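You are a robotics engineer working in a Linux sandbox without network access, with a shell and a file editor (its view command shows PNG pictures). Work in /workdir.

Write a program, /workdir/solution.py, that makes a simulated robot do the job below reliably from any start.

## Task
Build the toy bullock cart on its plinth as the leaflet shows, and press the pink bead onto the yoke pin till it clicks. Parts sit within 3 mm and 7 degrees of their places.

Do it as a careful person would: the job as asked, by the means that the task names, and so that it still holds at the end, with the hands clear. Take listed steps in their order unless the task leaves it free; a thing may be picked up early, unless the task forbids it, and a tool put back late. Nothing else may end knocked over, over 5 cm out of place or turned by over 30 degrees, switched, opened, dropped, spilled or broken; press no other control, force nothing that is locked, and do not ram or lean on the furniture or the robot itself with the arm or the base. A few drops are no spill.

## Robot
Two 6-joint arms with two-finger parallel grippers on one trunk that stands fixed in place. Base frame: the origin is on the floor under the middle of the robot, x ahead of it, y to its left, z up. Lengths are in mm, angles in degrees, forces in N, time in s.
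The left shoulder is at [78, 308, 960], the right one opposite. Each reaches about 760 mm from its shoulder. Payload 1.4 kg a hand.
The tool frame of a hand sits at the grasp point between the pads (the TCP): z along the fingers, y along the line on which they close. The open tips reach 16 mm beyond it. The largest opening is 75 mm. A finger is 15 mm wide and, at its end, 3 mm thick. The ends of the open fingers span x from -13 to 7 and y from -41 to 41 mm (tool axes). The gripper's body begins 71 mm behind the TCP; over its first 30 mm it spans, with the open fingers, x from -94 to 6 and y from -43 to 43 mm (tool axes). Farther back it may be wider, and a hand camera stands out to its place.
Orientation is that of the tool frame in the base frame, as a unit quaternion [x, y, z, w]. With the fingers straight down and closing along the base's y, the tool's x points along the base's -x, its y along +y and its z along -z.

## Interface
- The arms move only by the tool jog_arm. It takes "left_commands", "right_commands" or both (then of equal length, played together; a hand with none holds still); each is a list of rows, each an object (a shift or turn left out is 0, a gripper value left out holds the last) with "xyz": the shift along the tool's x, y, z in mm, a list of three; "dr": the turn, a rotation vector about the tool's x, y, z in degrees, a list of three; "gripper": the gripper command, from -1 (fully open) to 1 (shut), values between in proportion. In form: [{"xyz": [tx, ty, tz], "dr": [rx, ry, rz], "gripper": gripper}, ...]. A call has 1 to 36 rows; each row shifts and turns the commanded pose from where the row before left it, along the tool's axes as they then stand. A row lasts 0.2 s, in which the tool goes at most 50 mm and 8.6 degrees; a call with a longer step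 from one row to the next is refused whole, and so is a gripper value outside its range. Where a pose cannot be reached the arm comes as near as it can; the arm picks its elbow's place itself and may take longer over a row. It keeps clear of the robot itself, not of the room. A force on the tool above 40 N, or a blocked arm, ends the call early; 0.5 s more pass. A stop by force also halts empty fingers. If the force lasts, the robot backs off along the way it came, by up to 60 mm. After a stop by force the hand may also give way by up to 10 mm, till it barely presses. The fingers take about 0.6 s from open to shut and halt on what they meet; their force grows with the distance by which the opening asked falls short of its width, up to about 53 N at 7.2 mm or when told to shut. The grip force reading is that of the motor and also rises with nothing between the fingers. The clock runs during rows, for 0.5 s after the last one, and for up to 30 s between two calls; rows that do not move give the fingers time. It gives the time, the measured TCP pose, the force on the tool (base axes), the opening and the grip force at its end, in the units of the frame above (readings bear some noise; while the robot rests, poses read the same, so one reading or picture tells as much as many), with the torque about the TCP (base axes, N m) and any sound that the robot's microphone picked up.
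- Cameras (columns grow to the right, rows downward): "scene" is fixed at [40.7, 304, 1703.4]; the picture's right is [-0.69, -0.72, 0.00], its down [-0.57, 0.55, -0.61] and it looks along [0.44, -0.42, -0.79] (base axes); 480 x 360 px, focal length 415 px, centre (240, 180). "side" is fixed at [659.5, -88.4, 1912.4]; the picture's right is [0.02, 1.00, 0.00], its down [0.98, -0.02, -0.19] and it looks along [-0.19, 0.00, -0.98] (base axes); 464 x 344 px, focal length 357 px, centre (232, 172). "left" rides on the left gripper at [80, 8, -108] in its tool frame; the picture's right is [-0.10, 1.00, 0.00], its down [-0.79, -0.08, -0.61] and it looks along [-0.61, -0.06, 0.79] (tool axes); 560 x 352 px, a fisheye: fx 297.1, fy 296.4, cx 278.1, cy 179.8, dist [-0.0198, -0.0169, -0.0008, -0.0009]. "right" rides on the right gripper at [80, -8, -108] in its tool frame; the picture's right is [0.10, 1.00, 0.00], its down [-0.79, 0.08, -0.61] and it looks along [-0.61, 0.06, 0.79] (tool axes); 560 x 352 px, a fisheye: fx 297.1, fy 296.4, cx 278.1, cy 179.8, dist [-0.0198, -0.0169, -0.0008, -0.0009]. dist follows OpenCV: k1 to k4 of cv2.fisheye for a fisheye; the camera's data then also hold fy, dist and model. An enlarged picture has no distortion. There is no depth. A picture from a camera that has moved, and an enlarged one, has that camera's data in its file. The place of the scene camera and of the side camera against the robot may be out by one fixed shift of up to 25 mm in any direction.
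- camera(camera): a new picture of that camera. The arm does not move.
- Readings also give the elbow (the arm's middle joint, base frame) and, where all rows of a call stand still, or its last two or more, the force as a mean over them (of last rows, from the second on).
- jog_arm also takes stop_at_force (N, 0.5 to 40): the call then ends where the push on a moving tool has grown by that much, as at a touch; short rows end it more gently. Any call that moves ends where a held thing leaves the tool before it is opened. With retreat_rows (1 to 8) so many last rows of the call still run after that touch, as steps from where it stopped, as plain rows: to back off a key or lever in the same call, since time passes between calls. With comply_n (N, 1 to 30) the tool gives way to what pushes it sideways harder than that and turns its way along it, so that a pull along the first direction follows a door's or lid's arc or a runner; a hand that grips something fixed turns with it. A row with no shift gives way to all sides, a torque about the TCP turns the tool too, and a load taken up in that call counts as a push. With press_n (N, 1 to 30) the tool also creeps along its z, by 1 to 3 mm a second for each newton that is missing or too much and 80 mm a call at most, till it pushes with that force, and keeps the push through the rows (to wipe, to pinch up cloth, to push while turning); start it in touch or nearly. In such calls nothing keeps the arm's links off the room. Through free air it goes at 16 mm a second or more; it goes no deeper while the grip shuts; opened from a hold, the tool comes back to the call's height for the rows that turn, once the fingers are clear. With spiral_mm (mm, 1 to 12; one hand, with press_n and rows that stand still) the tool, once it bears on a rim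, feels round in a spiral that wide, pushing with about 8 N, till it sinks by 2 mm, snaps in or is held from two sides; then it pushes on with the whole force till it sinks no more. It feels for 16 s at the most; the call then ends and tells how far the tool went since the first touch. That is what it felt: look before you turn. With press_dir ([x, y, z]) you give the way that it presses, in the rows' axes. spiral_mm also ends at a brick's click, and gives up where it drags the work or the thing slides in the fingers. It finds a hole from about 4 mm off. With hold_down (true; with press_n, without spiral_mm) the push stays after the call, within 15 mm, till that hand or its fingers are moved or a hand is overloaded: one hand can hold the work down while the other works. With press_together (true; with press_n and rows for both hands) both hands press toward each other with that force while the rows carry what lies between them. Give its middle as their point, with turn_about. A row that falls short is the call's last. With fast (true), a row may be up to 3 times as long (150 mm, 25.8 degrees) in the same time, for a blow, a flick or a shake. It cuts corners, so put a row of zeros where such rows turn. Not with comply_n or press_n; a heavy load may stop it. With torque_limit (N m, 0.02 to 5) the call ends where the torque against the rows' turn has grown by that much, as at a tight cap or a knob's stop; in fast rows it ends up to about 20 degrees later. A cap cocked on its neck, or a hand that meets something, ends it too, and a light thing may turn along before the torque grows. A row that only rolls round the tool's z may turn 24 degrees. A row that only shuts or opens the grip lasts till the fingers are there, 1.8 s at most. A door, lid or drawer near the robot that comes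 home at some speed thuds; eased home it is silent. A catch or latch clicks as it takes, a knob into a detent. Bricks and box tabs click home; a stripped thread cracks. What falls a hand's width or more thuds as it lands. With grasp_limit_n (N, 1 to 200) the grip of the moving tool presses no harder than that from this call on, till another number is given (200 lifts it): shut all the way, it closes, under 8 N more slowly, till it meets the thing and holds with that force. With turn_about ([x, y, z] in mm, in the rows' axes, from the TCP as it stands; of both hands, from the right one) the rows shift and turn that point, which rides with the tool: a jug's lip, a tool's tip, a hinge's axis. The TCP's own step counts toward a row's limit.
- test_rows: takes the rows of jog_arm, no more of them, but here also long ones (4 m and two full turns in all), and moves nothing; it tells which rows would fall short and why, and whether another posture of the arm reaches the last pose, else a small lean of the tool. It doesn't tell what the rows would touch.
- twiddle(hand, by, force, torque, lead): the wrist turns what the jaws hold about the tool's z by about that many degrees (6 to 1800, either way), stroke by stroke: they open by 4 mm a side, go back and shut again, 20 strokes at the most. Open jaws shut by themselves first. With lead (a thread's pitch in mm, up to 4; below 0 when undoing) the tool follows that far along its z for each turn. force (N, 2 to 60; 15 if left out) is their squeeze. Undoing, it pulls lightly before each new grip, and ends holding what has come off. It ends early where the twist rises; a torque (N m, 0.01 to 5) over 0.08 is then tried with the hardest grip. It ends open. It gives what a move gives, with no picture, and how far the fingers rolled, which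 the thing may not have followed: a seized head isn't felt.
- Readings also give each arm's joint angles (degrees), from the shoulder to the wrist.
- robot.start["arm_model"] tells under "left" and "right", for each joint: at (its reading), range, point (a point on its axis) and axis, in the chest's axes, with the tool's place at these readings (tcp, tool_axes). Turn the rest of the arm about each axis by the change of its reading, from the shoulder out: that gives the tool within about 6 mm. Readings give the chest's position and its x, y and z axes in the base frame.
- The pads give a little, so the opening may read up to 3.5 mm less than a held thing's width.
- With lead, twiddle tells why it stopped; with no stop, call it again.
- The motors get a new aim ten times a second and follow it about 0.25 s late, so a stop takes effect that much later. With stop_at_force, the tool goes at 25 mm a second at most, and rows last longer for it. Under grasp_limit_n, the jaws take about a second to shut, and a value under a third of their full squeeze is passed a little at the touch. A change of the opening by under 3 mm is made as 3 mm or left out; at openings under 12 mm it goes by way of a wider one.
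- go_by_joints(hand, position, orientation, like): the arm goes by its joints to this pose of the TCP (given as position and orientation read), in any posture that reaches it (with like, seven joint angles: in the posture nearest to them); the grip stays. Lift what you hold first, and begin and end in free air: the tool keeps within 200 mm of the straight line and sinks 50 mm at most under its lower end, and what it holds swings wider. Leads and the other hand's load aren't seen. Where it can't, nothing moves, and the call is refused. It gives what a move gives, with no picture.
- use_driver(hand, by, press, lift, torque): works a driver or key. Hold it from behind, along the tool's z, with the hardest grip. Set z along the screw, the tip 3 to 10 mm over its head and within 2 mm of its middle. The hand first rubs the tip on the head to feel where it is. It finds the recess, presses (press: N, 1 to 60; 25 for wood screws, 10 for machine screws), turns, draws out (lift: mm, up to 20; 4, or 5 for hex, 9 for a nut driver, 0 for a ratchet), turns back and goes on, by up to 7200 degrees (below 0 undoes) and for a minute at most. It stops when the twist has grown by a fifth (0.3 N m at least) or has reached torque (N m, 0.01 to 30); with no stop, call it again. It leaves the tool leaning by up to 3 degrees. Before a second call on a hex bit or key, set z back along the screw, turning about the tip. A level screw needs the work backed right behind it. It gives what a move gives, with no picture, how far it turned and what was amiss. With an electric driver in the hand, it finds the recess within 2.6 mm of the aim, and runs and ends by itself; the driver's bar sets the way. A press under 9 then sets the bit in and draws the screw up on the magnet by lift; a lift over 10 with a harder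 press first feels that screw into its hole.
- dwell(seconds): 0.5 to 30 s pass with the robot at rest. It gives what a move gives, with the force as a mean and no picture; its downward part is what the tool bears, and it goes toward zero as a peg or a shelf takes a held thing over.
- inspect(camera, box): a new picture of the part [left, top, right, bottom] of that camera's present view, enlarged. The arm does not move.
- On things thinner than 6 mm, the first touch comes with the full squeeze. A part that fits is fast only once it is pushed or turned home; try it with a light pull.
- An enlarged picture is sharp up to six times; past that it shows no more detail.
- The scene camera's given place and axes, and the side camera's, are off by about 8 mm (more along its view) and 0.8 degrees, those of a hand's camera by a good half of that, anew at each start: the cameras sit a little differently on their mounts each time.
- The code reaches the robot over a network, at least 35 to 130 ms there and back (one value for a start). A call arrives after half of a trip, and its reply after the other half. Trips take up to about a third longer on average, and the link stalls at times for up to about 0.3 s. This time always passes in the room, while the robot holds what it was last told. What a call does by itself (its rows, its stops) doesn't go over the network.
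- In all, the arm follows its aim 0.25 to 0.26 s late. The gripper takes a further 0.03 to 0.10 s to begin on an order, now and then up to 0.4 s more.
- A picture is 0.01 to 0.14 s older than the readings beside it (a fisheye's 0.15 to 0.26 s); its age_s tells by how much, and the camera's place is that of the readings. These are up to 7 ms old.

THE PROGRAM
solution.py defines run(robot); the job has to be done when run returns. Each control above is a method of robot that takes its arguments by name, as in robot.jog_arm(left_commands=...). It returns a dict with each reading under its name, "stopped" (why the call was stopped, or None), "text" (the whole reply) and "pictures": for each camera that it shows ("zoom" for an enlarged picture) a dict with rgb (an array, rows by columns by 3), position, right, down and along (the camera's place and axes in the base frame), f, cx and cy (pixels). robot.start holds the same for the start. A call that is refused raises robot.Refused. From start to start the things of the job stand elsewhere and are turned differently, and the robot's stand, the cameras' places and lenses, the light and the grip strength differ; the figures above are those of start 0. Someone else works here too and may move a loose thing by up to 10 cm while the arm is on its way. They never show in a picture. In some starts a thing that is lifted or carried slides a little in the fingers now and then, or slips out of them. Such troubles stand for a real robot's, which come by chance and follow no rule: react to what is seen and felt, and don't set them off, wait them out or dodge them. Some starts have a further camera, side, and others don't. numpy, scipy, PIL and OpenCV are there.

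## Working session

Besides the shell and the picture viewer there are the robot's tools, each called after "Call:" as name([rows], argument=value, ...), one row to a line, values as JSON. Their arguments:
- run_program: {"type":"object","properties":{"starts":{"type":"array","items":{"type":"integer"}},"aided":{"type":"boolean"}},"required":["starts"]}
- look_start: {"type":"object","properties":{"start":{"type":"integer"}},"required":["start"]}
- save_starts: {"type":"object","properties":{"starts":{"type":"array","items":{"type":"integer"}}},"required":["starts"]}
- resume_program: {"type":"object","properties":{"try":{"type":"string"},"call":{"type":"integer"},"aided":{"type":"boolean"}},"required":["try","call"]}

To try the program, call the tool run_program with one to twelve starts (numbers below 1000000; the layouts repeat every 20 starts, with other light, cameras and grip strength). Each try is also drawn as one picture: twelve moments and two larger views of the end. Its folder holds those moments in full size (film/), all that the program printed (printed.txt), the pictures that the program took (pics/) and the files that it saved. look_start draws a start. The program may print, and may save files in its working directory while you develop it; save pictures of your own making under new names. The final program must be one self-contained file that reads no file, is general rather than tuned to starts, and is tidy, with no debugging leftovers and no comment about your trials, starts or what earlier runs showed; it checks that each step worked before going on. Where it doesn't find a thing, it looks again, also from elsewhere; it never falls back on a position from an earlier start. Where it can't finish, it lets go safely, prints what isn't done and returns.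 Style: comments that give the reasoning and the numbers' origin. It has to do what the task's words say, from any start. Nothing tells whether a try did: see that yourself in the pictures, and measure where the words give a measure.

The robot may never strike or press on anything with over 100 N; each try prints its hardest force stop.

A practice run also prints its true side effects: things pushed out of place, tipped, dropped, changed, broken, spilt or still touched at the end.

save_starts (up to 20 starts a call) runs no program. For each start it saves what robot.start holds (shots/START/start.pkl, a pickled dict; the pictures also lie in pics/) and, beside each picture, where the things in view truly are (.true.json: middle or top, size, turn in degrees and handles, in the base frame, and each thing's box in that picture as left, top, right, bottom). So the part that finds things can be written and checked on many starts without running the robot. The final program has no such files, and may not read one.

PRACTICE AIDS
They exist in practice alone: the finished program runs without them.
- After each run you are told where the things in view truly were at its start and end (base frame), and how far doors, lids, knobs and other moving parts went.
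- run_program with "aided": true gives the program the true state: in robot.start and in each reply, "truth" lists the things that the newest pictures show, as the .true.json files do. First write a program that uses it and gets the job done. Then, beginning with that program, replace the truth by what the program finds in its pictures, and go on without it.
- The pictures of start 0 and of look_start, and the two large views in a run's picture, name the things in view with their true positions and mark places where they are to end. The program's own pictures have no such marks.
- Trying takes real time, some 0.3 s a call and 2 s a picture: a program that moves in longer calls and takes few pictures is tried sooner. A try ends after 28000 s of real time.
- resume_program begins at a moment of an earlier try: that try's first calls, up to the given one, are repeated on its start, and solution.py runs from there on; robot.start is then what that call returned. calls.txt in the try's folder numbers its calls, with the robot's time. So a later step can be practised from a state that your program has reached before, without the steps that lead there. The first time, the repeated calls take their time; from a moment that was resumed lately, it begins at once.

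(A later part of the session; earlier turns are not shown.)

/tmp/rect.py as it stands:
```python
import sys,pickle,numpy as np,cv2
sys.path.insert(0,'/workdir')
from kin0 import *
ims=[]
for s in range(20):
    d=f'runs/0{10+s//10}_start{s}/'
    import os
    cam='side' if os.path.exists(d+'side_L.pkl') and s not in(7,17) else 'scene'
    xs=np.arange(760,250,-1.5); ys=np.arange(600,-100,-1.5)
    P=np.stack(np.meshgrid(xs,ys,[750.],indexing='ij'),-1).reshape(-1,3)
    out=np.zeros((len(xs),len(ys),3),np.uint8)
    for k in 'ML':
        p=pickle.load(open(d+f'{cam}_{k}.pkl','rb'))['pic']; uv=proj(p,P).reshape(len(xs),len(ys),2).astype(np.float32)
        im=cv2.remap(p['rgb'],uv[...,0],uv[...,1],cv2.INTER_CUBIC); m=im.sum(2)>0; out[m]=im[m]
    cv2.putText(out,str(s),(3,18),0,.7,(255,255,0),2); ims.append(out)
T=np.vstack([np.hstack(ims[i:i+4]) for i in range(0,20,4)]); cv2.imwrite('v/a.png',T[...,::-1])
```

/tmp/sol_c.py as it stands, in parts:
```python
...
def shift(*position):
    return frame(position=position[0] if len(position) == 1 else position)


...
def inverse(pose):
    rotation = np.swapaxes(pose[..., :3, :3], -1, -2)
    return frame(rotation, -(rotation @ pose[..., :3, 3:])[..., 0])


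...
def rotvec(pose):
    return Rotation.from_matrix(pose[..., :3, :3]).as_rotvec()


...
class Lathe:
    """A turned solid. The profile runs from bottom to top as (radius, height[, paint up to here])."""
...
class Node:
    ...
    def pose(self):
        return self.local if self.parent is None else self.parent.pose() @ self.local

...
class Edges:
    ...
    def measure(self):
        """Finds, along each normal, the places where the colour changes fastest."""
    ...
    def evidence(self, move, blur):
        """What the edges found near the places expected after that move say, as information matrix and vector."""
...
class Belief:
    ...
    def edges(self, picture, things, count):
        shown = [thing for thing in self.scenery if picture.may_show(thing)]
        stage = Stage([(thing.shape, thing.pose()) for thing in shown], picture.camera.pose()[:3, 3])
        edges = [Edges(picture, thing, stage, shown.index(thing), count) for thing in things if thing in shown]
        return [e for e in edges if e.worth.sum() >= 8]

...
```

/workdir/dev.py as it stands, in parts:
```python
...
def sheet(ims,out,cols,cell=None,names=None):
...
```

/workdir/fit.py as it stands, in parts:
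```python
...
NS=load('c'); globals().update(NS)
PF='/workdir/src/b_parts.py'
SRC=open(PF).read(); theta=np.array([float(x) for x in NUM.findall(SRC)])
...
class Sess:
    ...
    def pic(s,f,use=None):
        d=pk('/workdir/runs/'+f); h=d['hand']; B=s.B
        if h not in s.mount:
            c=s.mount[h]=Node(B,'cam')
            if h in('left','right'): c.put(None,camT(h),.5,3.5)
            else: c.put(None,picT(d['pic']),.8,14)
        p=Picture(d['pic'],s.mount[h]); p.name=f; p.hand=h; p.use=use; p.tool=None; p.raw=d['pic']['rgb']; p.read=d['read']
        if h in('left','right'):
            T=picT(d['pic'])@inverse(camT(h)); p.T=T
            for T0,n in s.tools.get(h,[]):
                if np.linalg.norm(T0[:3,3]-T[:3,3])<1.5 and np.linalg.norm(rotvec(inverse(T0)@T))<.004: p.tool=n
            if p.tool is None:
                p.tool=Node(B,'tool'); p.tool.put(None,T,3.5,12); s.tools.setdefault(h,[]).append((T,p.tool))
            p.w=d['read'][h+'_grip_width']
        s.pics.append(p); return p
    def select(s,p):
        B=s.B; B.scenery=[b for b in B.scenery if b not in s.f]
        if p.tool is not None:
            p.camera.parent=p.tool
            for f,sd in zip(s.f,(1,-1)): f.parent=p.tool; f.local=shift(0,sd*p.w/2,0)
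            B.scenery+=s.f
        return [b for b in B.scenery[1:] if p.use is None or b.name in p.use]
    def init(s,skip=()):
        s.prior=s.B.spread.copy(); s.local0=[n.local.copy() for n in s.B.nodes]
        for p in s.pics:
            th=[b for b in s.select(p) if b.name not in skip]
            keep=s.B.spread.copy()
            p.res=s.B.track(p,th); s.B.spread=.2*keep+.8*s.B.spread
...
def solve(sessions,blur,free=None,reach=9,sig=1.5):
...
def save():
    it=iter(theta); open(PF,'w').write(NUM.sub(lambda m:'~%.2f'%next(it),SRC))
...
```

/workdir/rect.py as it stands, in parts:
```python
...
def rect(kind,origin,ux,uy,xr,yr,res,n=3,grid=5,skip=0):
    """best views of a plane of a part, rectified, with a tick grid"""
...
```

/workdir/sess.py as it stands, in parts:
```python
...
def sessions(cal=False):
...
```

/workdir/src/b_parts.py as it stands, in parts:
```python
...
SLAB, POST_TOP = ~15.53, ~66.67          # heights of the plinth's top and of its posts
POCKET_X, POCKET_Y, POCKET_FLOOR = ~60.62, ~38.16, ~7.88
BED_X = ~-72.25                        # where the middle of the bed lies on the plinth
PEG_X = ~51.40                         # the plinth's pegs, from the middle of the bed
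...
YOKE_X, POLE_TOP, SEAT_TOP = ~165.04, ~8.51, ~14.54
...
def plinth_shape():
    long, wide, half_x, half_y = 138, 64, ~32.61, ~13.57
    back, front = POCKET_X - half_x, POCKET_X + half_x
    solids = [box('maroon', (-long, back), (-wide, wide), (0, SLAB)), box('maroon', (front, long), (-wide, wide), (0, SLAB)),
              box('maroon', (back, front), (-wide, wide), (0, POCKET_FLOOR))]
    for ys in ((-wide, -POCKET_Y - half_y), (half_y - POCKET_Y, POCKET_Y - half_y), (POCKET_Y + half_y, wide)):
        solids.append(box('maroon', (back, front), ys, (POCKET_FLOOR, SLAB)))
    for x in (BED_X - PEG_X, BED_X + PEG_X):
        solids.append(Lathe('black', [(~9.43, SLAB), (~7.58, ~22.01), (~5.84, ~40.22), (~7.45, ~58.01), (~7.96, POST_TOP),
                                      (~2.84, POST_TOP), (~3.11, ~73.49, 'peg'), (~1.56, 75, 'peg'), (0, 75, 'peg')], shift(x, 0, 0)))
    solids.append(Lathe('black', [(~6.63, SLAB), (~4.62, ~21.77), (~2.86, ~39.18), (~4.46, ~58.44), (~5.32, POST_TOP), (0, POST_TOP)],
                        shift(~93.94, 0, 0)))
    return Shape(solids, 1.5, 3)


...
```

View /workdir/v/t1.png

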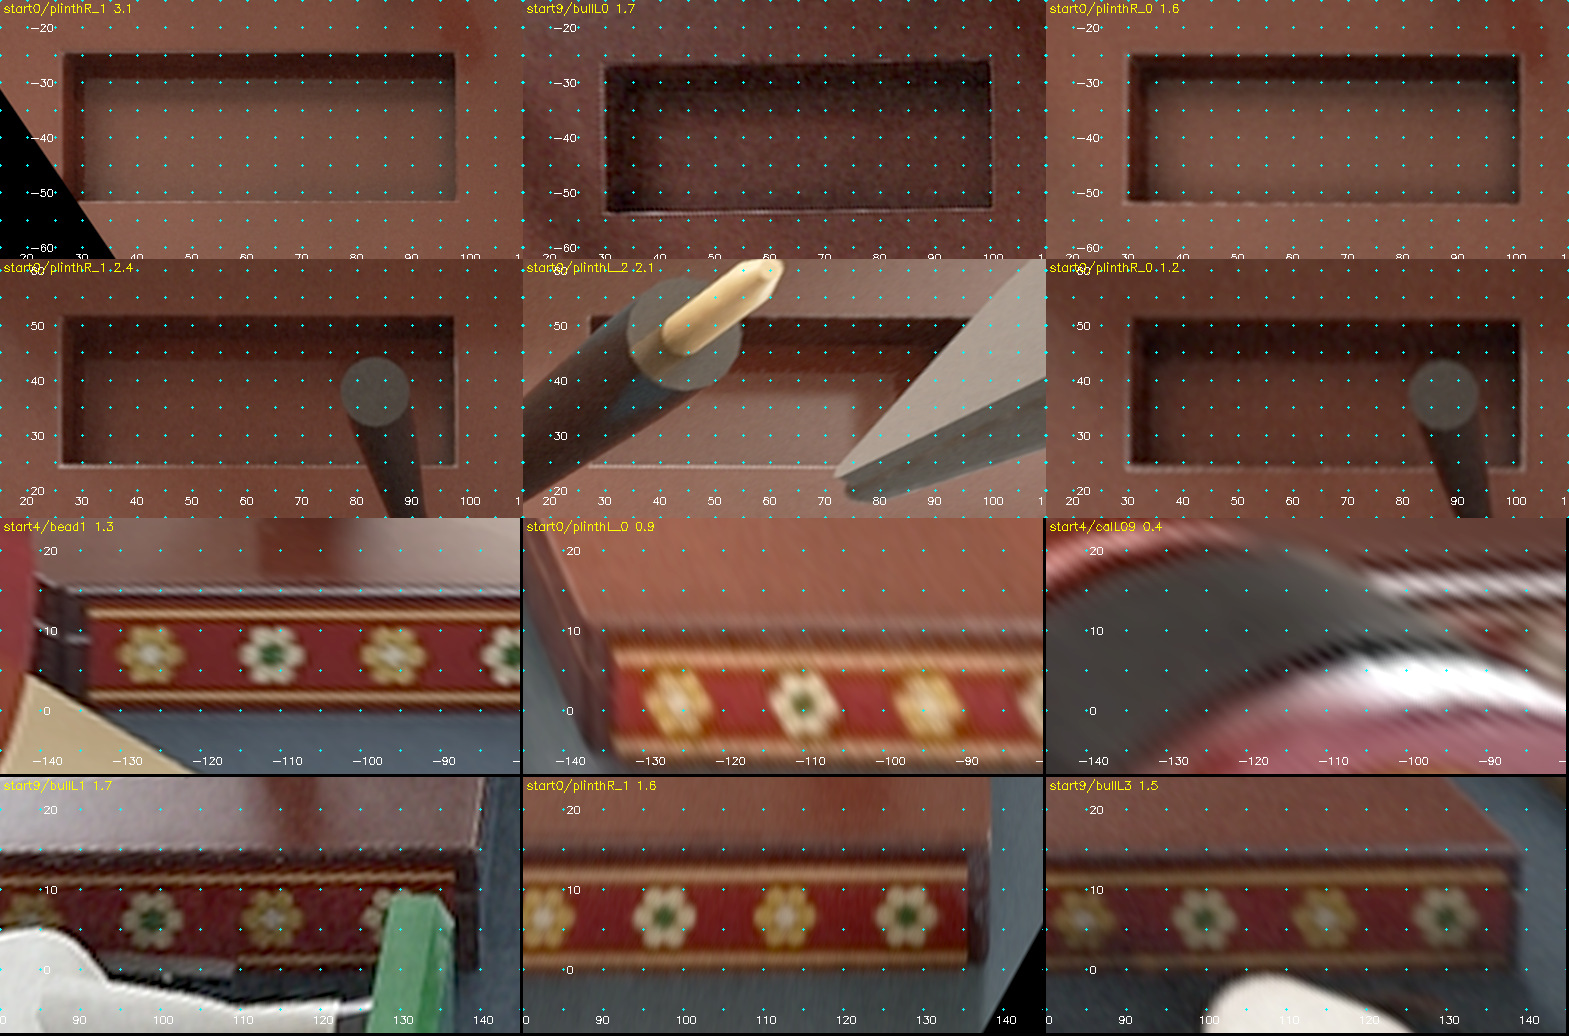

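```bash
cd /workdir && python - <<'EOF'
import re
s=open('src/b_parts.py').read()
s=s.replace("POCKET_X, POCKET_Y, POCKET_FLOOR = ~60.62, ~38.16, ~7.88","POCKET_X, POCKET_Y, POCKET_FLOOR = ~64.50, ~38.16, ~8.00")
s=s.replace("long, wide, half_x, half_y = 138, 64, ~32.61, ~13.57","long, wide, half_x, half_y = 138, 64, ~35.70, ~13.57")
s=s.replace("""    for x in (BED_X - PEG_X, BED_X + PEG_X):
""","""    for side, zs in itertools.product((1, -1), ((~1.20, ~2.60), (~11.40, ~12.80))):       # lines of the painted band
        solids.append(box('peg', (-135, 135), (side * wide, side * (wide + 0.05)), zs))
    for x in (BED_X - PEG_X, BED_X + PEG_X):
""")
s=s.replace("BED_X = ~-72.25 ","BED_X = ~-70.50 ").replace("shift(~93.94, 0, 0)","shift(~95.00, 0, 0)")
open('src/b_parts.py','w').write(s)
EOF
cat > /tmp/f4.py <<'EOF'
import sys; sys.path.insert(0,'/workdir')
from sess import *
t=time.time(); ss=sessions(True)
for st,run in((0,'015_start0'),(4,'015_start4')):
    s=Sess(st); [s.pic(run+'/s%02d'%k) for k in (10,40,70)]; s.init(); ss.append(s)
for b in (2.5,2,1.5,1.5,1.2): sd=solve(ss,b,reach=10,sig=.6)
save()
pickle.dump([dict(name=p.name,raw=p.raw,f=p.focal,c=p.centre,cam=(s.select(p),p.camera.pose())[1],things=[(b.name,b.pose()) for b in s.B.scenery]) for s in ss for p in s.pics],open('/tmp/views.pkl','wb'))
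EOF
OMP_NUM_THREADS=1 OPENBLAS_NUM_THREADS=1 python /tmp/f4.py; sed -n 28,85p src/b_parts.py;  python - <<'EOF'
from rect import *
a=rect('plinth',(0,0,15.5),(1,0,0),(0,1,0),(15,110),(-62,-15),5.5,3)
a+=rect('plinth',(0,0,0),(1,0,0),(0,0,1),(-145,-80),(45,85),8,1)+rect('plinth',(0,0,0),(1,0,0),(0,0,1),(-50,15),(45,85),8,1)+rect('plinth',(0,0,0),(1,0,0),(0,0,1),(60,125),(45,85),8,1)
a+=rect('bed',(0,0,9),(1,0,0),(0,1,0),(-65,65),(-35,35),4,3)
a+=rect('bed',(0,0,-2.6),(0,1,0),(-1,0,0),(-80,-15),(-15,15),8,3)
a+=rect('bed',(0,0,0),(1,0,0),(0,0,1),(135,187),(-3,30),10,3)
sheet(a,'t1',3)
EOF
```

```text
step 0.49 {'bed': 0.7, 'left_tray': 0.63, 'wheel': 0.69, 'fp': 0.82, 'fm': 0.83, 'linchpin': 0.71, 'rail': 0.74, 'yoke': 0.77, 'right_tray': 0.73, 'bullock': 0.7, 'driver': 0.85, 'plinth': 0.68, 'red': 0.74, 'yellow': 0.72, 'bead': 0.8, 'churn': 0.75}
step 0.35 {'bed': 0.7, 'left_tray': 0.66, 'wheel': 0.72, 'fp': 0.81, 'fm': 0.82, 'linchpin': 0.68, 'rail': 0.74, 'yoke': 0.78, 'right_tray': 0.75, 'bullock': 0.7, 'driver': 0.85, 'plinth': 0.68, 'red': 0.77, 'yellow': 0.75, 'bead': 0.83, 'churn': 0.77}
step 0.55 {'bed': 0.68, 'left_tray': 0.65, 'wheel': 0.7, 'fp': 0.79, 'fm': 0.81, 'linchpin': 0.64, 'rail': 0.71, 'yoke': 0.77, 'right_tray': 0.74, 'bullock': 0.66, 'driver': 0.84, 'plinth': 0.65, 'red': 0.76, 'yellow': 0.75, 'bead': 0.82, 'churn': 0.77}
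step 0.68 {'bed': 0.69, 'left_tray': 0.65, 'wheel': 0.71, 'fp': 0.79, 'fm': 0.81, 'linchpin': 0.64, 'rail': 0.71, 'yoke': 0.77, 'right_tray': 0.75, 'bullock': 0.67, 'driver': 0.84, 'plinth': 0.66, 'red': 0.76, 'yellow': 0.75, 'bead': 0.81, 'churn': 0.8}
step 0.78 {'bed': 0.67, 'left_tray': 0.64, 'wheel': 0.68, 'fp': 0.78, 'fm': 0.8, 'linchpin': 0.61, 'rail': 0.69, 'yoke': 0.75, 'right_tray': 0.73, 'bullock': 0.63, 'driver': 0.83, 'plinth': 0.62, 'red': 0.74, 'yellow': 0.73, 'bead': 0.81, 'churn': 0.78}
TABLE_TOP = 740
TRAY_HEIGHT = 16
SLAB, POST_TOP = ~15.55, ~66.52          # heights of the plinth's top and of its posts
POCKET_X, POCKET_Y, POCKET_FLOOR = ~63.86, ~38.07, ~6.77
BED_X = ~-71.08                        # where the middle of the bed lies on the plinth
PEG_X = ~51.40                         # the plinth's pegs, from the middle of the bed
DECK = ~9.13                          # thickness of the bed
STAKE_X, STAKE_Y, RIDER_X = ~43.98, ~22.47, ~22.03
AXLE_Z, PIN_Y = ~-7.24, ~59.55            # the axle's height, and the cross holes in it
HUB, BOLSTER = ~9.89, ~29.99             # half the length of a hub, and of the block that it rests against
YOKE_X, POLE_TOP, SEAT_TOP = ~165.11, ~8.53, ~14.53
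STAKE_TOP = ~39.91


def peg(length, radius=2.5):
    """The profile of a peg with a pointed end, up to the shoulder at height 0."""
    return [(0, -length, 'peg'), (~1.47, -length, 'peg'), (radius, ~1.42 - length, 'peg'), (radius, 0, 'peg')]


def plinth_shape():
    long, wide, half_x, half_y = 138, 64, ~35.42, ~13.48
    back, front = POCKET_X - half_x, POCKET_X + half_x
    solids = [box('maroon', (-long, back), (-wide, wide), (0, SLAB)), box('maroon', (front, long), (-wide, wide), (0, SLAB)),
              box('maroon', (back, front), (-wide, wide), (0, POCKET_FLOOR))]
    for ys in ((-wide, -POCKET_Y - half_y), (half_y - POCKET_Y, POCKET_Y - half_y), (POCKET_Y + half_y, wide)):
        solids.append(box('maroon', (back, front), ys, (POCKET_FLOOR, SLAB)))
    for side, zs in itertools.product((1, -1), ((~0.43, ~1.67), (~10.87, ~12.31))):       # lines of the painted band
        solids.append(box('peg', (-135, 135), (side * wide, side * (wide + 0.05)), zs))
    for x in (BED_X - PEG_X, BED_X + PEG_X):
        solids.append(Lathe('black', [(~9.29, SLAB), (~7.53, ~21.62), (~5.85, ~40.03), (~7.57, ~58.20), (~7.93, POST_TOP),
                                      (~3.01, POST_TOP), (~3.04, ~73.32, 'peg'), (~1.09, 75, 'peg'), (0, 75, 'peg')], shift(x, 0, 0)))
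    solids.append(Lathe('black', [(~6.49, SLAB), (~4.47, ~22.19), (~2.84, ~38.92), (~4.50, ~58.58), (~5.30, POST_TOP), (0, POST_TOP)],
                        shift(~95.72, 0, 0)))
    return Shape(solids, 1.5, 3)


def bed_shape():
    long, wide, pole, block, seat, stub = ~60.06, ~29.85, ~5.06, ~7.53, ~2.96, ~4.70
    tip = ~24.94
    solids = [box('orange', (-long, long), (-wide, wide), (0, DECK)),
              box('orange', (long, 234 - long), (-pole, pole), (0, POLE_TOP)),
              box('maroon', (-block, block), (-BOLSTER, BOLSTER), (~-15.83, 0)),
              box('peg', (YOKE_X - seat, YOKE_X + seat), (-seat, seat), (POLE_TOP, SEAT_TOP)),
              Lathe('peg', [(~3.14, SEAT_TOP), (~1.55, ~25.63), (~0.22, tip), (0, tip)], shift(YOKE_X, 0, 0))]
    for side in (1, -1):
        solids += [Lathe('peg', [(stub, BOLSTER), (stub, ~68.52), (~-0.13, 71), (0, 71)], along(side * Y, (0, 0, AXLE_Z))),
                   mouth((0, side * PIN_Y, AXLE_Z + stub - 0.1), ~2.03)]
        solids += [mouth((x, y, DECK), ~2.92) for x, y in ((side * PEG_X, 0), (side * RIDER_X, 0), (0, side * STAKE_Y),
                                                        (STAKE_X, side * STAKE_Y), (-STAKE_X, side * STAKE_Y))]
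    return Shape(solids)


def wheel_shape():
    inner, side, tyre, outer, bore, nose, belly = ~33.86, ~3.97, ~2.99, ~41.34, ~6.49, ~8.26, ~10.68
    shoulder, lip = ~2.36, ~40.28
    solids = [Lathe('red', [(inner, -side), (lip, -side), (outer, -tyre), (outer, tyre, 'black'), (lip, side), (inner, side),
                            (inner, -side)]),
              Lathe('green', [(bore, -HUB), (nose, -HUB), (belly, -shoulder), (belly, shoulder), (nose, HUB), (bore, HUB),
```

View /workdir/v/t1.png

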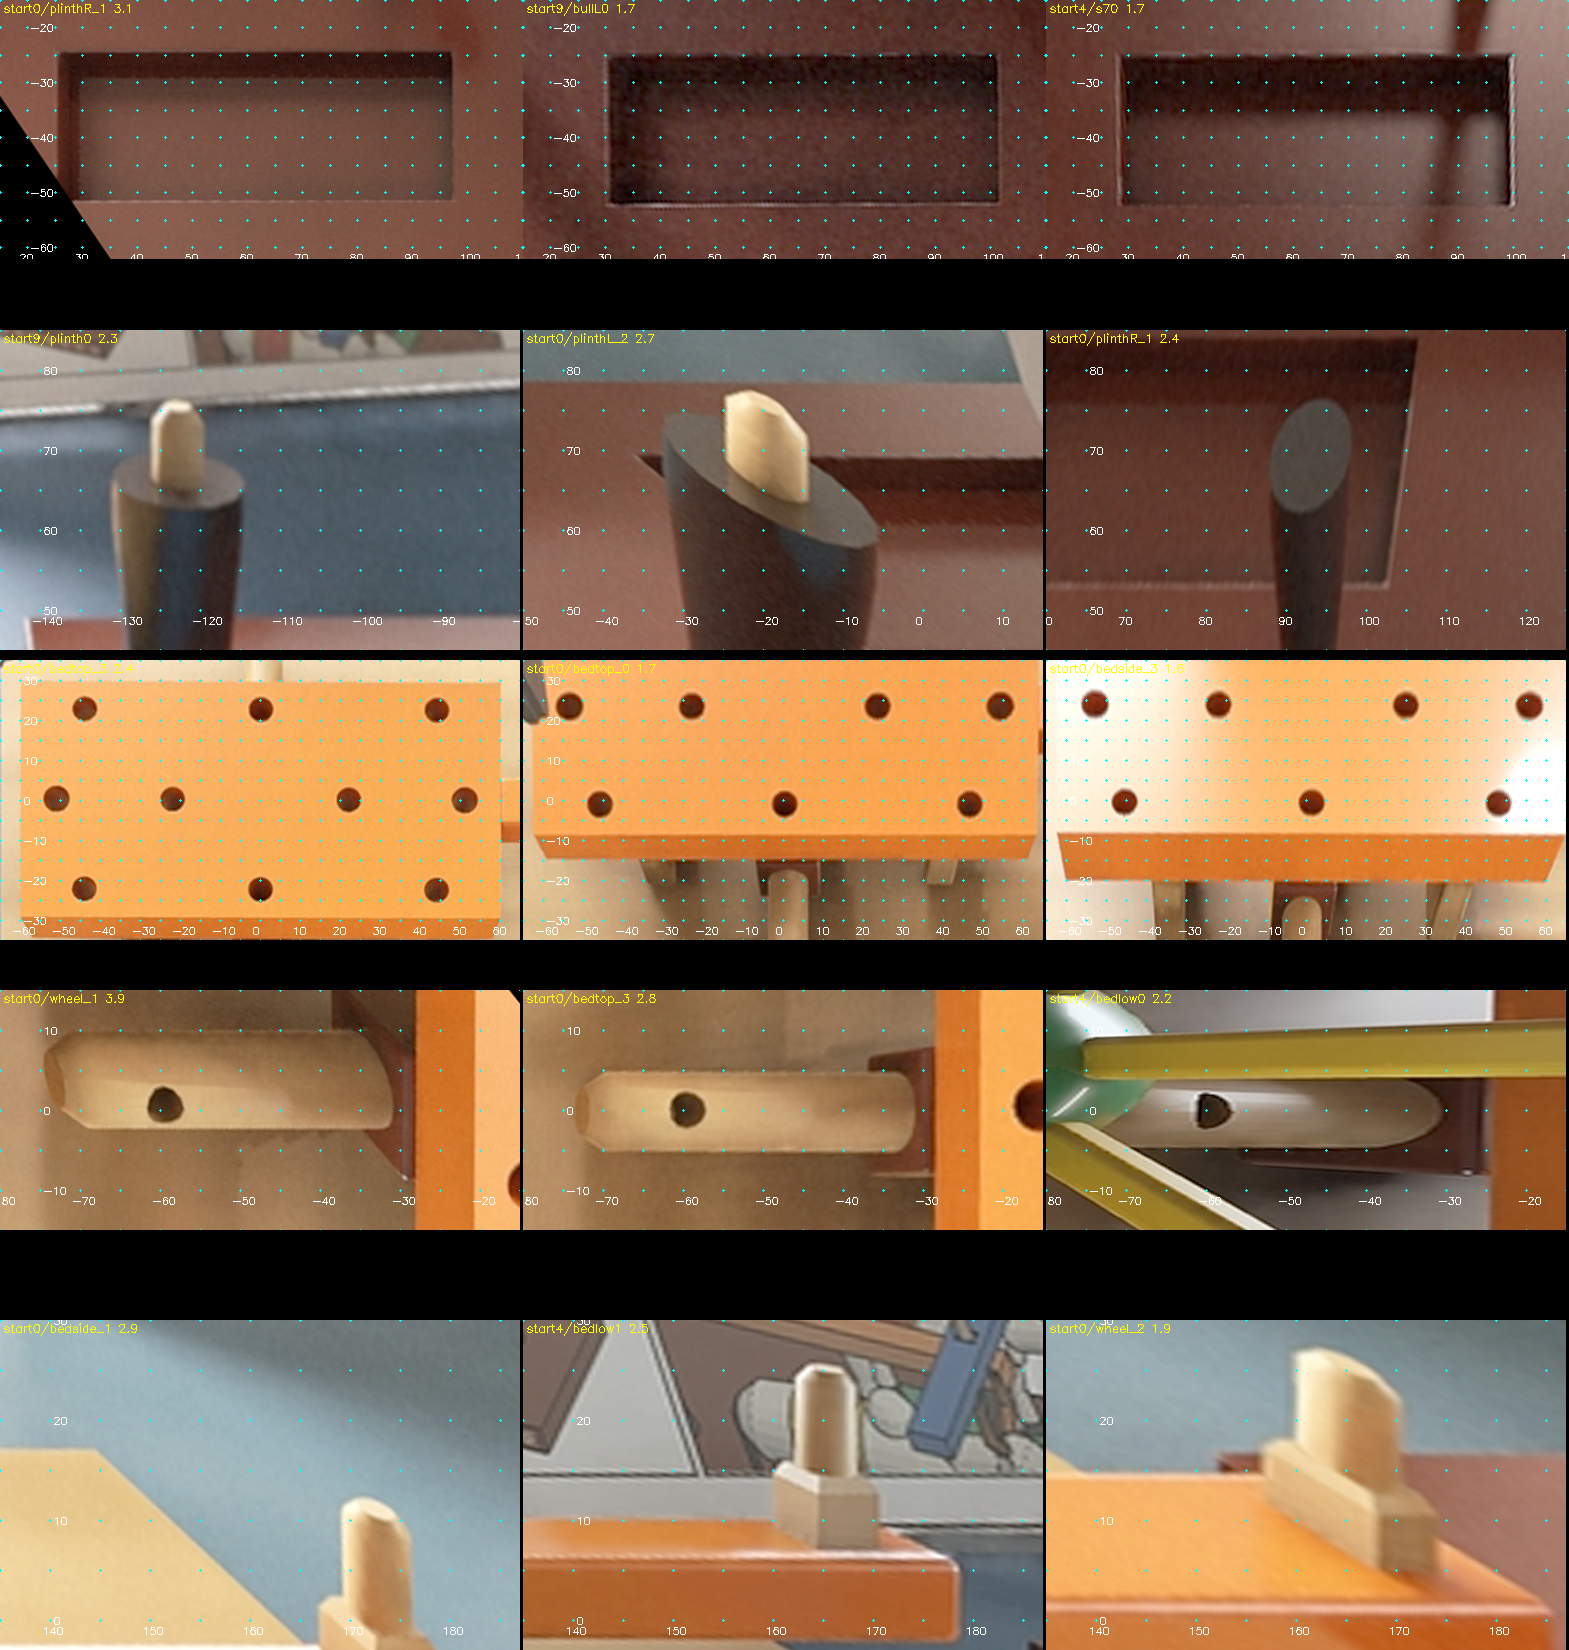

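```bash
cd /workdir && python - <<'EOF'
s=open('src/b_parts.py').read()
import re
s=re.sub(r"    tip = ~[\d.]+\n","    pin = ~2.60\n",s,1)
s=re.sub(r"Lathe\('peg', \[\(~[\d.]+, SEAT_TOP\).*?\], shift\(YOKE_X","Lathe('peg', [(pin, SEAT_TOP), (pin, ~23.80), (1.6, 25), (0, 25)], shift(YOKE_X",s)
s=re.sub(r"\(stub, ~[\d.]+\), \(~-?[\d.]+, 71\), \(0, 71\)","(stub, ~68.60), (3, 71), (0, 71)",s)
s=re.sub(r"\(~[\d.]+, POST_TOP\), \(~[\d.]+, ~[\d.]+, 'peg'\), \(~[\d.]+, 75, 'peg'\), \(0, 75, 'peg'\)","(2.6, POST_TOP), (2.6, ~73.30, 'peg'), (1.5, 74.7, 'peg'), (0, 74.7, 'peg')",s)
open('src/b_parts.py','w').write(s)
s=open('fit.py').read()
s=s.replace("if np.linalg.norm(T0[:3,3]-T[:3,3])<1.5 and np.linalg.norm(rotvec(inverse(T0)@T))<.004: p.tool=n","if np.linalg.norm(T0[:3,3]-T[:3,3])<1.5 and np.linalg.norm(rotvec(inverse(T0)@T))<.004 and not any(k in f for k in('bedtop','bedside','calL03','calR03','plinthR')): p.tool=n")
open('fit.py','w').write(s)
EOF
cat > /tmp/f4.py <<'EOF'
import sys; sys.path.insert(0,'/workdir')
from sess import *
t=time.time(); ss=sessions(True)
for st,run in((0,'015_start0'),(4,'015_start4')):
    s=Sess(st); [s.pic(run+'/s%02d'%k) for k in (10,40,70)]; s.init(); ss.append(s)
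def sup(s,p):
    E=[e for e in s.B.edges(p,s.select(p),300) if e.thing.name[0]!='f']
    for e in E: e.measure(); e.evidence(np.zeros(6),1.3)
    return sum(e.support*e.worth.sum() for e in E)/sum(e.worth.sum() for e in E) if E else 1
for i,b in enumerate((2.5,2,1.5,1.5,1.2,1.2)):
    sd=solve(ss,b,reach=10,sig=.6)
    if i==1:
        for s in ss:
            bad=[p for p in s.pics if sup(s,p)<.55]; print([(p.name[4:],round(sup(s,p),2)) for p in bad]); s.pics=[p for p in s.pics if p not in bad]
save()
pickle.dump([dict(name=p.name,raw=p.raw,f=p.focal,c=p.centre,cam=(s.select(p),p.camera.pose())[1],things=[(b.name,b.pose()) for b in s.B.scenery]) for s in ss for p in s.pics],open('/tmp/views.pkl','wb'))
EOF
OMP_NUM_THREADS=1 OPENBLAS_NUM_THREADS=1 python /tmp/f4.py; sed -n 30,38p src/b_parts.py;  python - <<'EOF'
from rect import *
a=rect('wheel',(0,0,0),(1,0,0),(0,1,0),(-45,45),(-45,45),4.3,1)+rect('wheel',(0,0,10),(1,0,0),(0,1,0),(-15,15),(-15,15),13,1)+rect('wheel',(0,0,-10),(1,0,0),(0,-1,0),(-15,15),(-15,15),13,1)+rect('wheel',(0,0,0),(0,1,0),(0,0,1),(-20,20),(-20,20),9.7,1)
a+=rect('red',(0,0,0),(0,-1,0),(0,0,1),(-30,30),(-5,55),6.5,2)+rect('linchpin',(0,0,0),(0,-1,0),(0,0,1),(-18,18),(-15,21),10.8,1)+rect('linchpin',(0,0,0),(0,1,0),(0,0,1),(-18,18),(-15,21),10.8,1)
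a+=rect('yoke',(0,0,6.7),(1,0,0),(0,1,0),(-15,15),(-15,15),13,2)+rect('rail',(0,0,8),(1,0,0),(0,1,0),(30,60),(-15,15),13,1)+rect('bullock',(0,0,0),(1,0,0),(0,0,1),(-45,75),(-10,110),3.2,1)
a+=rect('bullock',(0,0,6.8),(1,0,0),(0,1,0),(-45,45),(-45,45),4.3,2)+rect('bead',(0,0,0),(0,-1,0),(0,0,1),(-14,14),(-4,24),13.9,1)+rect('plinth',(0,0,15.5),(1,0,0),(0,1,0),(20,110),(-62,28),4.3,1)
sheet(a,'t1',4)
EOF
```

```text
step 0.85 {'bed': 0.74, 'left_tray': 0.67, 'wheel': 0.73, 'fp': 0.82, 'fm': 0.83, 'linchpin': 0.72, 'rail': 0.74, 'yoke': 0.77, 'right_tray': 0.72, 'bullock': 0.69, 'driver': 0.85, 'plinth': 0.71, 'red': 0.73, 'yellow': 0.7, 'bead': 0.8, 'churn': 0.72}
step 0.53 {'bed': 0.75, 'left_tray': 0.71, 'wheel': 0.75, 'fp': 0.81, 'fm': 0.82, 'linchpin': 0.7, 'rail': 0.74, 'yoke': 0.79, 'right_tray': 0.75, 'bullock': 0.69, 'driver': 0.85, 'plinth': 0.7, 'red': 0.75, 'yellow': 0.73, 'bead': 0.81, 'churn': 0.74}
[('start0/rails_0', np.float64(0.35)), ('start0/stakes_0', np.float64(0.49)), ('start0/bedside_1', np.float64(0.1)), ('start0/bedtop_2', np.float64(0.28))]
[('start4/bedlow0', np.float64(0.55)), ('start4/pinA0', np.float64(0.04)), ('start4/pinA1', np.float64(0.08))]
[('start9/calR11_1', np.float64(0.46)), ('start9/calR11_2', np.float64(0.52))]
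[]
[]
step 0.88 {'bed': 0.76, 'left_tray': 0.74, 'wheel': 0.75, 'fp': 0.79, 'fm': 0.81, 'linchpin': 0.71, 'rail': 0.74, 'yoke': 0.78, 'right_tray': 0.75, 'bullock': 0.66, 'driver': 0.83, 'plinth': 0.68, 'red': 0.77, 'yellow': 0.75, 'bead': 0.81, 'churn': 0.78}
step 1.07 {'bed': 0.76, 'left_tray': 0.74, 'wheel': 0.76, 'fp': 0.79, 'fm': 0.81, 'linchpin': 0.73, 'rail': 0.74, 'yoke': 0.78, 'right_tray': 0.77, 'bullock': 0.66, 'driver': 0.84, 'plinth': 0.69, 'red': 0.78, 'yellow': 0.77, 'bead': 0.81, 'churn': 0.8}
step 1.07 {'bed': 0.74, 'left_tray': 0.73, 'wheel': 0.73, 'fp': 0.78, 'fm': 0.8, 'linchpin': 0.71, 'rail': 0.72, 'yoke': 0.77, 'right_tray': 0.75, 'bullock': 0.63, 'driver': 0.83, 'plinth': 0.66, 'red': 0.76, 'yellow': 0.76, 'bead': 0.8, 'churn': 0.78}
step 0.41 {'bed': 0.74, 'left_tray': 0.72, 'wheel': 0.73, 'fp': 0.78, 'fm': 0.8, 'linchpin': 0.7, 'rail': 0.72, 'yoke': 0.77, 'right_tray': 0.75, 'bullock': 0.63, 'driver': 0.83, 'plinth': 0.66, 'red': 0.76, 'yellow': 0.76, 'bead': 0.81, 'churn': 0.78}
SLAB, POST_TOP = ~15.43, ~65.75          # heights of the plinth's top and of its posts
POCKET_X, POCKET_Y, POCKET_FLOOR = ~63.12, ~38.08, ~4.76
BED_X = ~-71.73                        # where the middle of the bed lies on the plinth
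PEG_X = ~51.40                         # the plinth's pegs, from the middle of the bed
DECK = ~8.98                          # thickness of the bed
STAKE_X, STAKE_Y, RIDER_X = ~43.98, ~22.50, ~22.01
AXLE_Z, PIN_Y = ~-7.65, ~59.42            # the axle's height, and the cross holes in it
HUB, BOLSTER = ~9.90, ~30.08             # half the length of a hub, and of the block that it rests against
YOKE_X, POLE_TOP, SEAT_TOP = ~165.10, ~8.35, ~14.24<stdin>:3: DeprecationWarning: 'count' is passed as positional argument
```

View /workdir/v/t1.png

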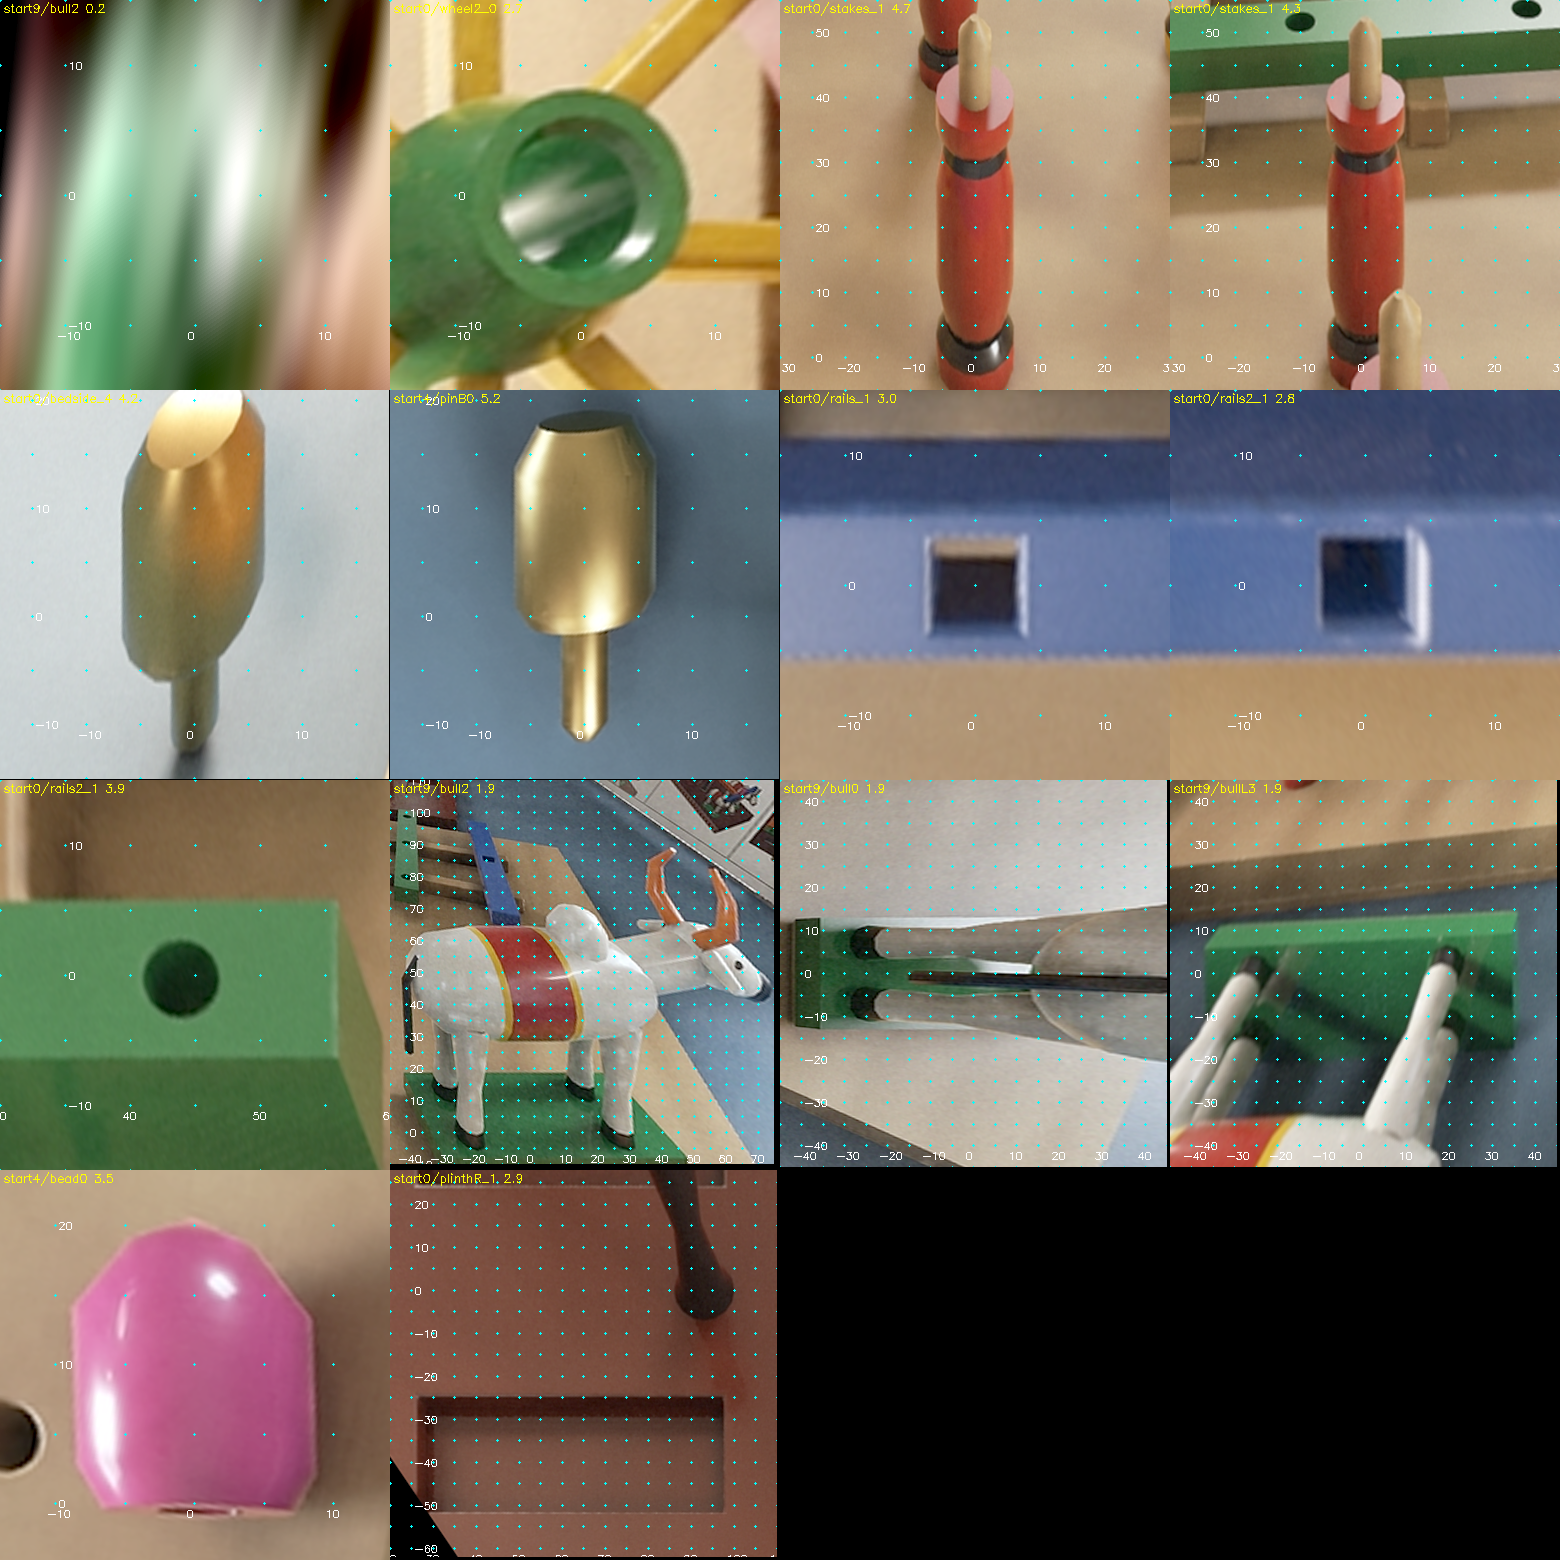

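```bash
cd /workdir && python - <<'EOF'
from rect import *
for v in V:
    if v['name'] in('004_start0/plinthR_1','015_start4/s70'):
        T=[T for n,T in v['things'] if n=='plinth'][0]; e=(np.linalg.inv(T)@v['cam'])[:3,3]; print(v['name'],e,(e[2]-15.5)/(-24.5-e[1]))
import re
s=open('src/b_parts.py').read()
s=re.sub(r"POCKET_X, POCKET_Y, POCKET_FLOOR = .*","POCKET_X, POCKET_Y, POCKET_FLOOR = ~62.00, ~38.00, ~7.00",s)
s=re.sub(r"SLAB, POST_TOP = ~[\d.]+, ~[\d.]+","SLAB, POST_TOP = ~15.50, ~66.00",s)
s=re.sub(r"BED_X = ~-[\d.]+","BED_X = ~-71.60",s)
s=re.sub(r"shift\(~9[\d.]+, 0, 0\)","shift(BED_X + YOKE_X, 0, 0)",s)
s=re.sub(r"half_x, half_y = 138, 64, ~[\d.]+, ~[\d.]+","half_x, half_y = 138, 64, ~35.50, ~13.50",s)
open('src/b_parts.py','w').write(s)
EOF
sed -n 40,160p src/b_parts.py | grep '~' | cut -c1-170
```

```text
004_start0/plinthR_1 [ 132.80713373 -148.0943585   275.07099708] 2.100184832234648
015_start4/s70 [  67.32182955 -215.27462356  211.78333997] 1.0288755197465644
    return [(0, -length, 'peg'), (~1.38, -length, 'peg'), (radius, ~1.46 - length, 'peg'), (radius, 0, 'peg')]
    long, wide, half_x, half_y = 138, 64, ~35.50, ~13.50
    for side, zs in itertools.product((1, -1), ((~0.08, ~1.70), (~10.88, ~12.29))):       # lines of the painted band
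        solids.append(Lathe('black', [(~9.19, SLAB), (~7.63, ~21.39), (~5.84, ~39.26), (~7.64, ~58.57), (~7.95, POST_TOP),
                                      (2.6, POST_TOP), (2.6, ~73.13, 'peg'), (1.5, 74.7, 'peg'), (0, 74.7, 'peg')], shift(x, 0, 0)))
    solids.append(Lathe('black', [(~6.29, SLAB), (~4.41, ~22.24), (~2.87, ~38.53), (~4.60, ~58.88), (~5.61, POST_TOP), (0, POST_TOP)],
    long, wide, pole, block, seat, stub = ~60.06, ~29.94, ~5.12, ~7.51, ~3.01, ~4.87
    pin = ~2.46
              box('maroon', (-block, block), (-BOLSTER, BOLSTER), (~-15.82, 0)),
              Lathe('peg', [(pin, SEAT_TOP), (pin, ~23.26), (1.6, 25), (0, 25)], shift(YOKE_X, 0, 0))]
        solids += [Lathe('peg', [(stub, BOLSTER), (stub, ~68.39), (3, 71), (0, 71)], along(side * Y, (0, 0, AXLE_Z))),
                   mouth((0, side * PIN_Y, AXLE_Z + stub - 0.1), ~2.08)]
        solids += [mouth((x, y, DECK), ~2.91) for x, y in ((side * PEG_X, 0), (side * RIDER_X, 0), (0, side * STAKE_Y),
    inner, side, tyre, outer, bore, nose, belly = ~33.83, ~3.97, ~2.99, ~41.34, ~6.40, ~8.27, ~10.69
    shoulder, lip = ~2.41, ~40.26
        solids.append(rod('yellow', 10 * way, inner * way, ~2.17))
    pin, length, top = ~1.88, ~10.96, ~18.18
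    return Shape([Lathe('brass', [(0, -length), (~0.42, -length), (pin, ~-9.94), (pin, 0), (~4.73, 0), (~5.62, ~1.41), (~5.93, ~13.45),
                                  (~3.97, top), (0, top)])], 0.6, 1.5)
        (~5.78, 0), (~5.82, ~3.99), (~4.70, ~7.69, 'black'), (~5.61, ~11.70), (~5.86, ~26.07), (~4.90, ~31.95), (~5.48, ~35.53, 'black'),
        (~5.53, ~35.59), (~6.02, STAKE_TOP), (~2.39, STAKE_TOP), (~2.59, ~48.97, 'peg'), (~0.62, 52, 'peg'), (0, 52, 'peg')])], 0.8, 2)
        (~7.89, 0), (~12.12, ~5.63), (~13.70, ~13.89), (~13.38, ~16.99, 'white'), (~12.13, ~21.99), (~5.98, ~30.43), (~6.81, ~35.01),
        (~9.11, ~39.53), (~9.47, ~45.95), (0, 47)])])
    top = ~64.45
        (~10.92, 0), (~11.96, ~5.98), (~10.42, ~20.04), (~10.28, ~23.86, 'pink'), (~10.98, ~34.04), (~4.96, ~40.92), (~7.18, ~43.78, 'skin'),
        (~7.97, ~53.33, 'skin'), (~8.98, ~53.08, 'pink'), (~12.15, ~57.24, 'pink'), (~9.76, top, 'pink'), (0, top, 'pink')])])
    top = ~19.07
    return Shape([Lathe('pink', [(0, 0), (~2.69, 0, 'hole'), (~6.39, 0), (~7.58, ~3.48), (~7.47, ~13.99), (~6.07, ~15.77), (~3.43, top),
    return Shape([box('green', (-56, 56), (-6, 6), (0, 8))] + [mouth((x, 0, 8), ~2.75) for x in (-STAKE_X, 0, STAKE_X)])
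    long, wide, high, hole = ~57.81, ~5.70, ~6.67, ~3.33
    long, wide, base, back = ~34.40, ~13.03, ~6.64, ~47.55
              Lathe('white', [(0, ~-37.72), (~7.62, ~-36.77), (~12.35, ~-31.29), (~13.70, ~-17.76), (~14.11, ~-15.85, 'yellow'),
                              (~14.15, ~2.20, 'red'), (~13.64, ~4.06, 'yellow'), (~13.68, ~17.03), (~12.15, ~24.72), (0, ~37.16)],
              ball('white', (~13.16, 0, ~62.35), ~7.78),
              rod('white', (~20.85, 0, ~49.59), (~45.58, 0, ~54.70), ~7.92, ~7.30),
              Lathe('white', [(0, ~-1.93), (~3.97, 0), (~8.46, ~7.07), (~5.07, ~23.40), (~4.36, ~27.40, 'black'), (0, 24, 'black')],
                    along((1, 0, ~-0.62), (~44.94, 0, ~60.72))),
              rod('black', (~-39.39, 0, ~49.51), (~-39.58, 0, ~25.95), 1.3)]
        horn = [(~48.12, side * ~4.40, ~62.57), (~48.11, side * ~10.83, ~68.79), (~48.07, side * ~11.20, ~77.50), (~49.17, side * ~6.34, 85)]
        solids += [Lathe('white', [(~3.75, base), (~3.55, ~10.47, 'black'), (~2.95, ~19.56), (~5.59, 42)], shift(x, side * ~6.98, 0))
                   for x in (~19.90, ~-24.00)]
LEFT_HOLES = [(~-110.05, ~65.11), (~-110.04, ~0.04)]
RIGHT_HOLES = [(~-85.12, ~-49.90), (~-85.26, ~-108.16)]
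```

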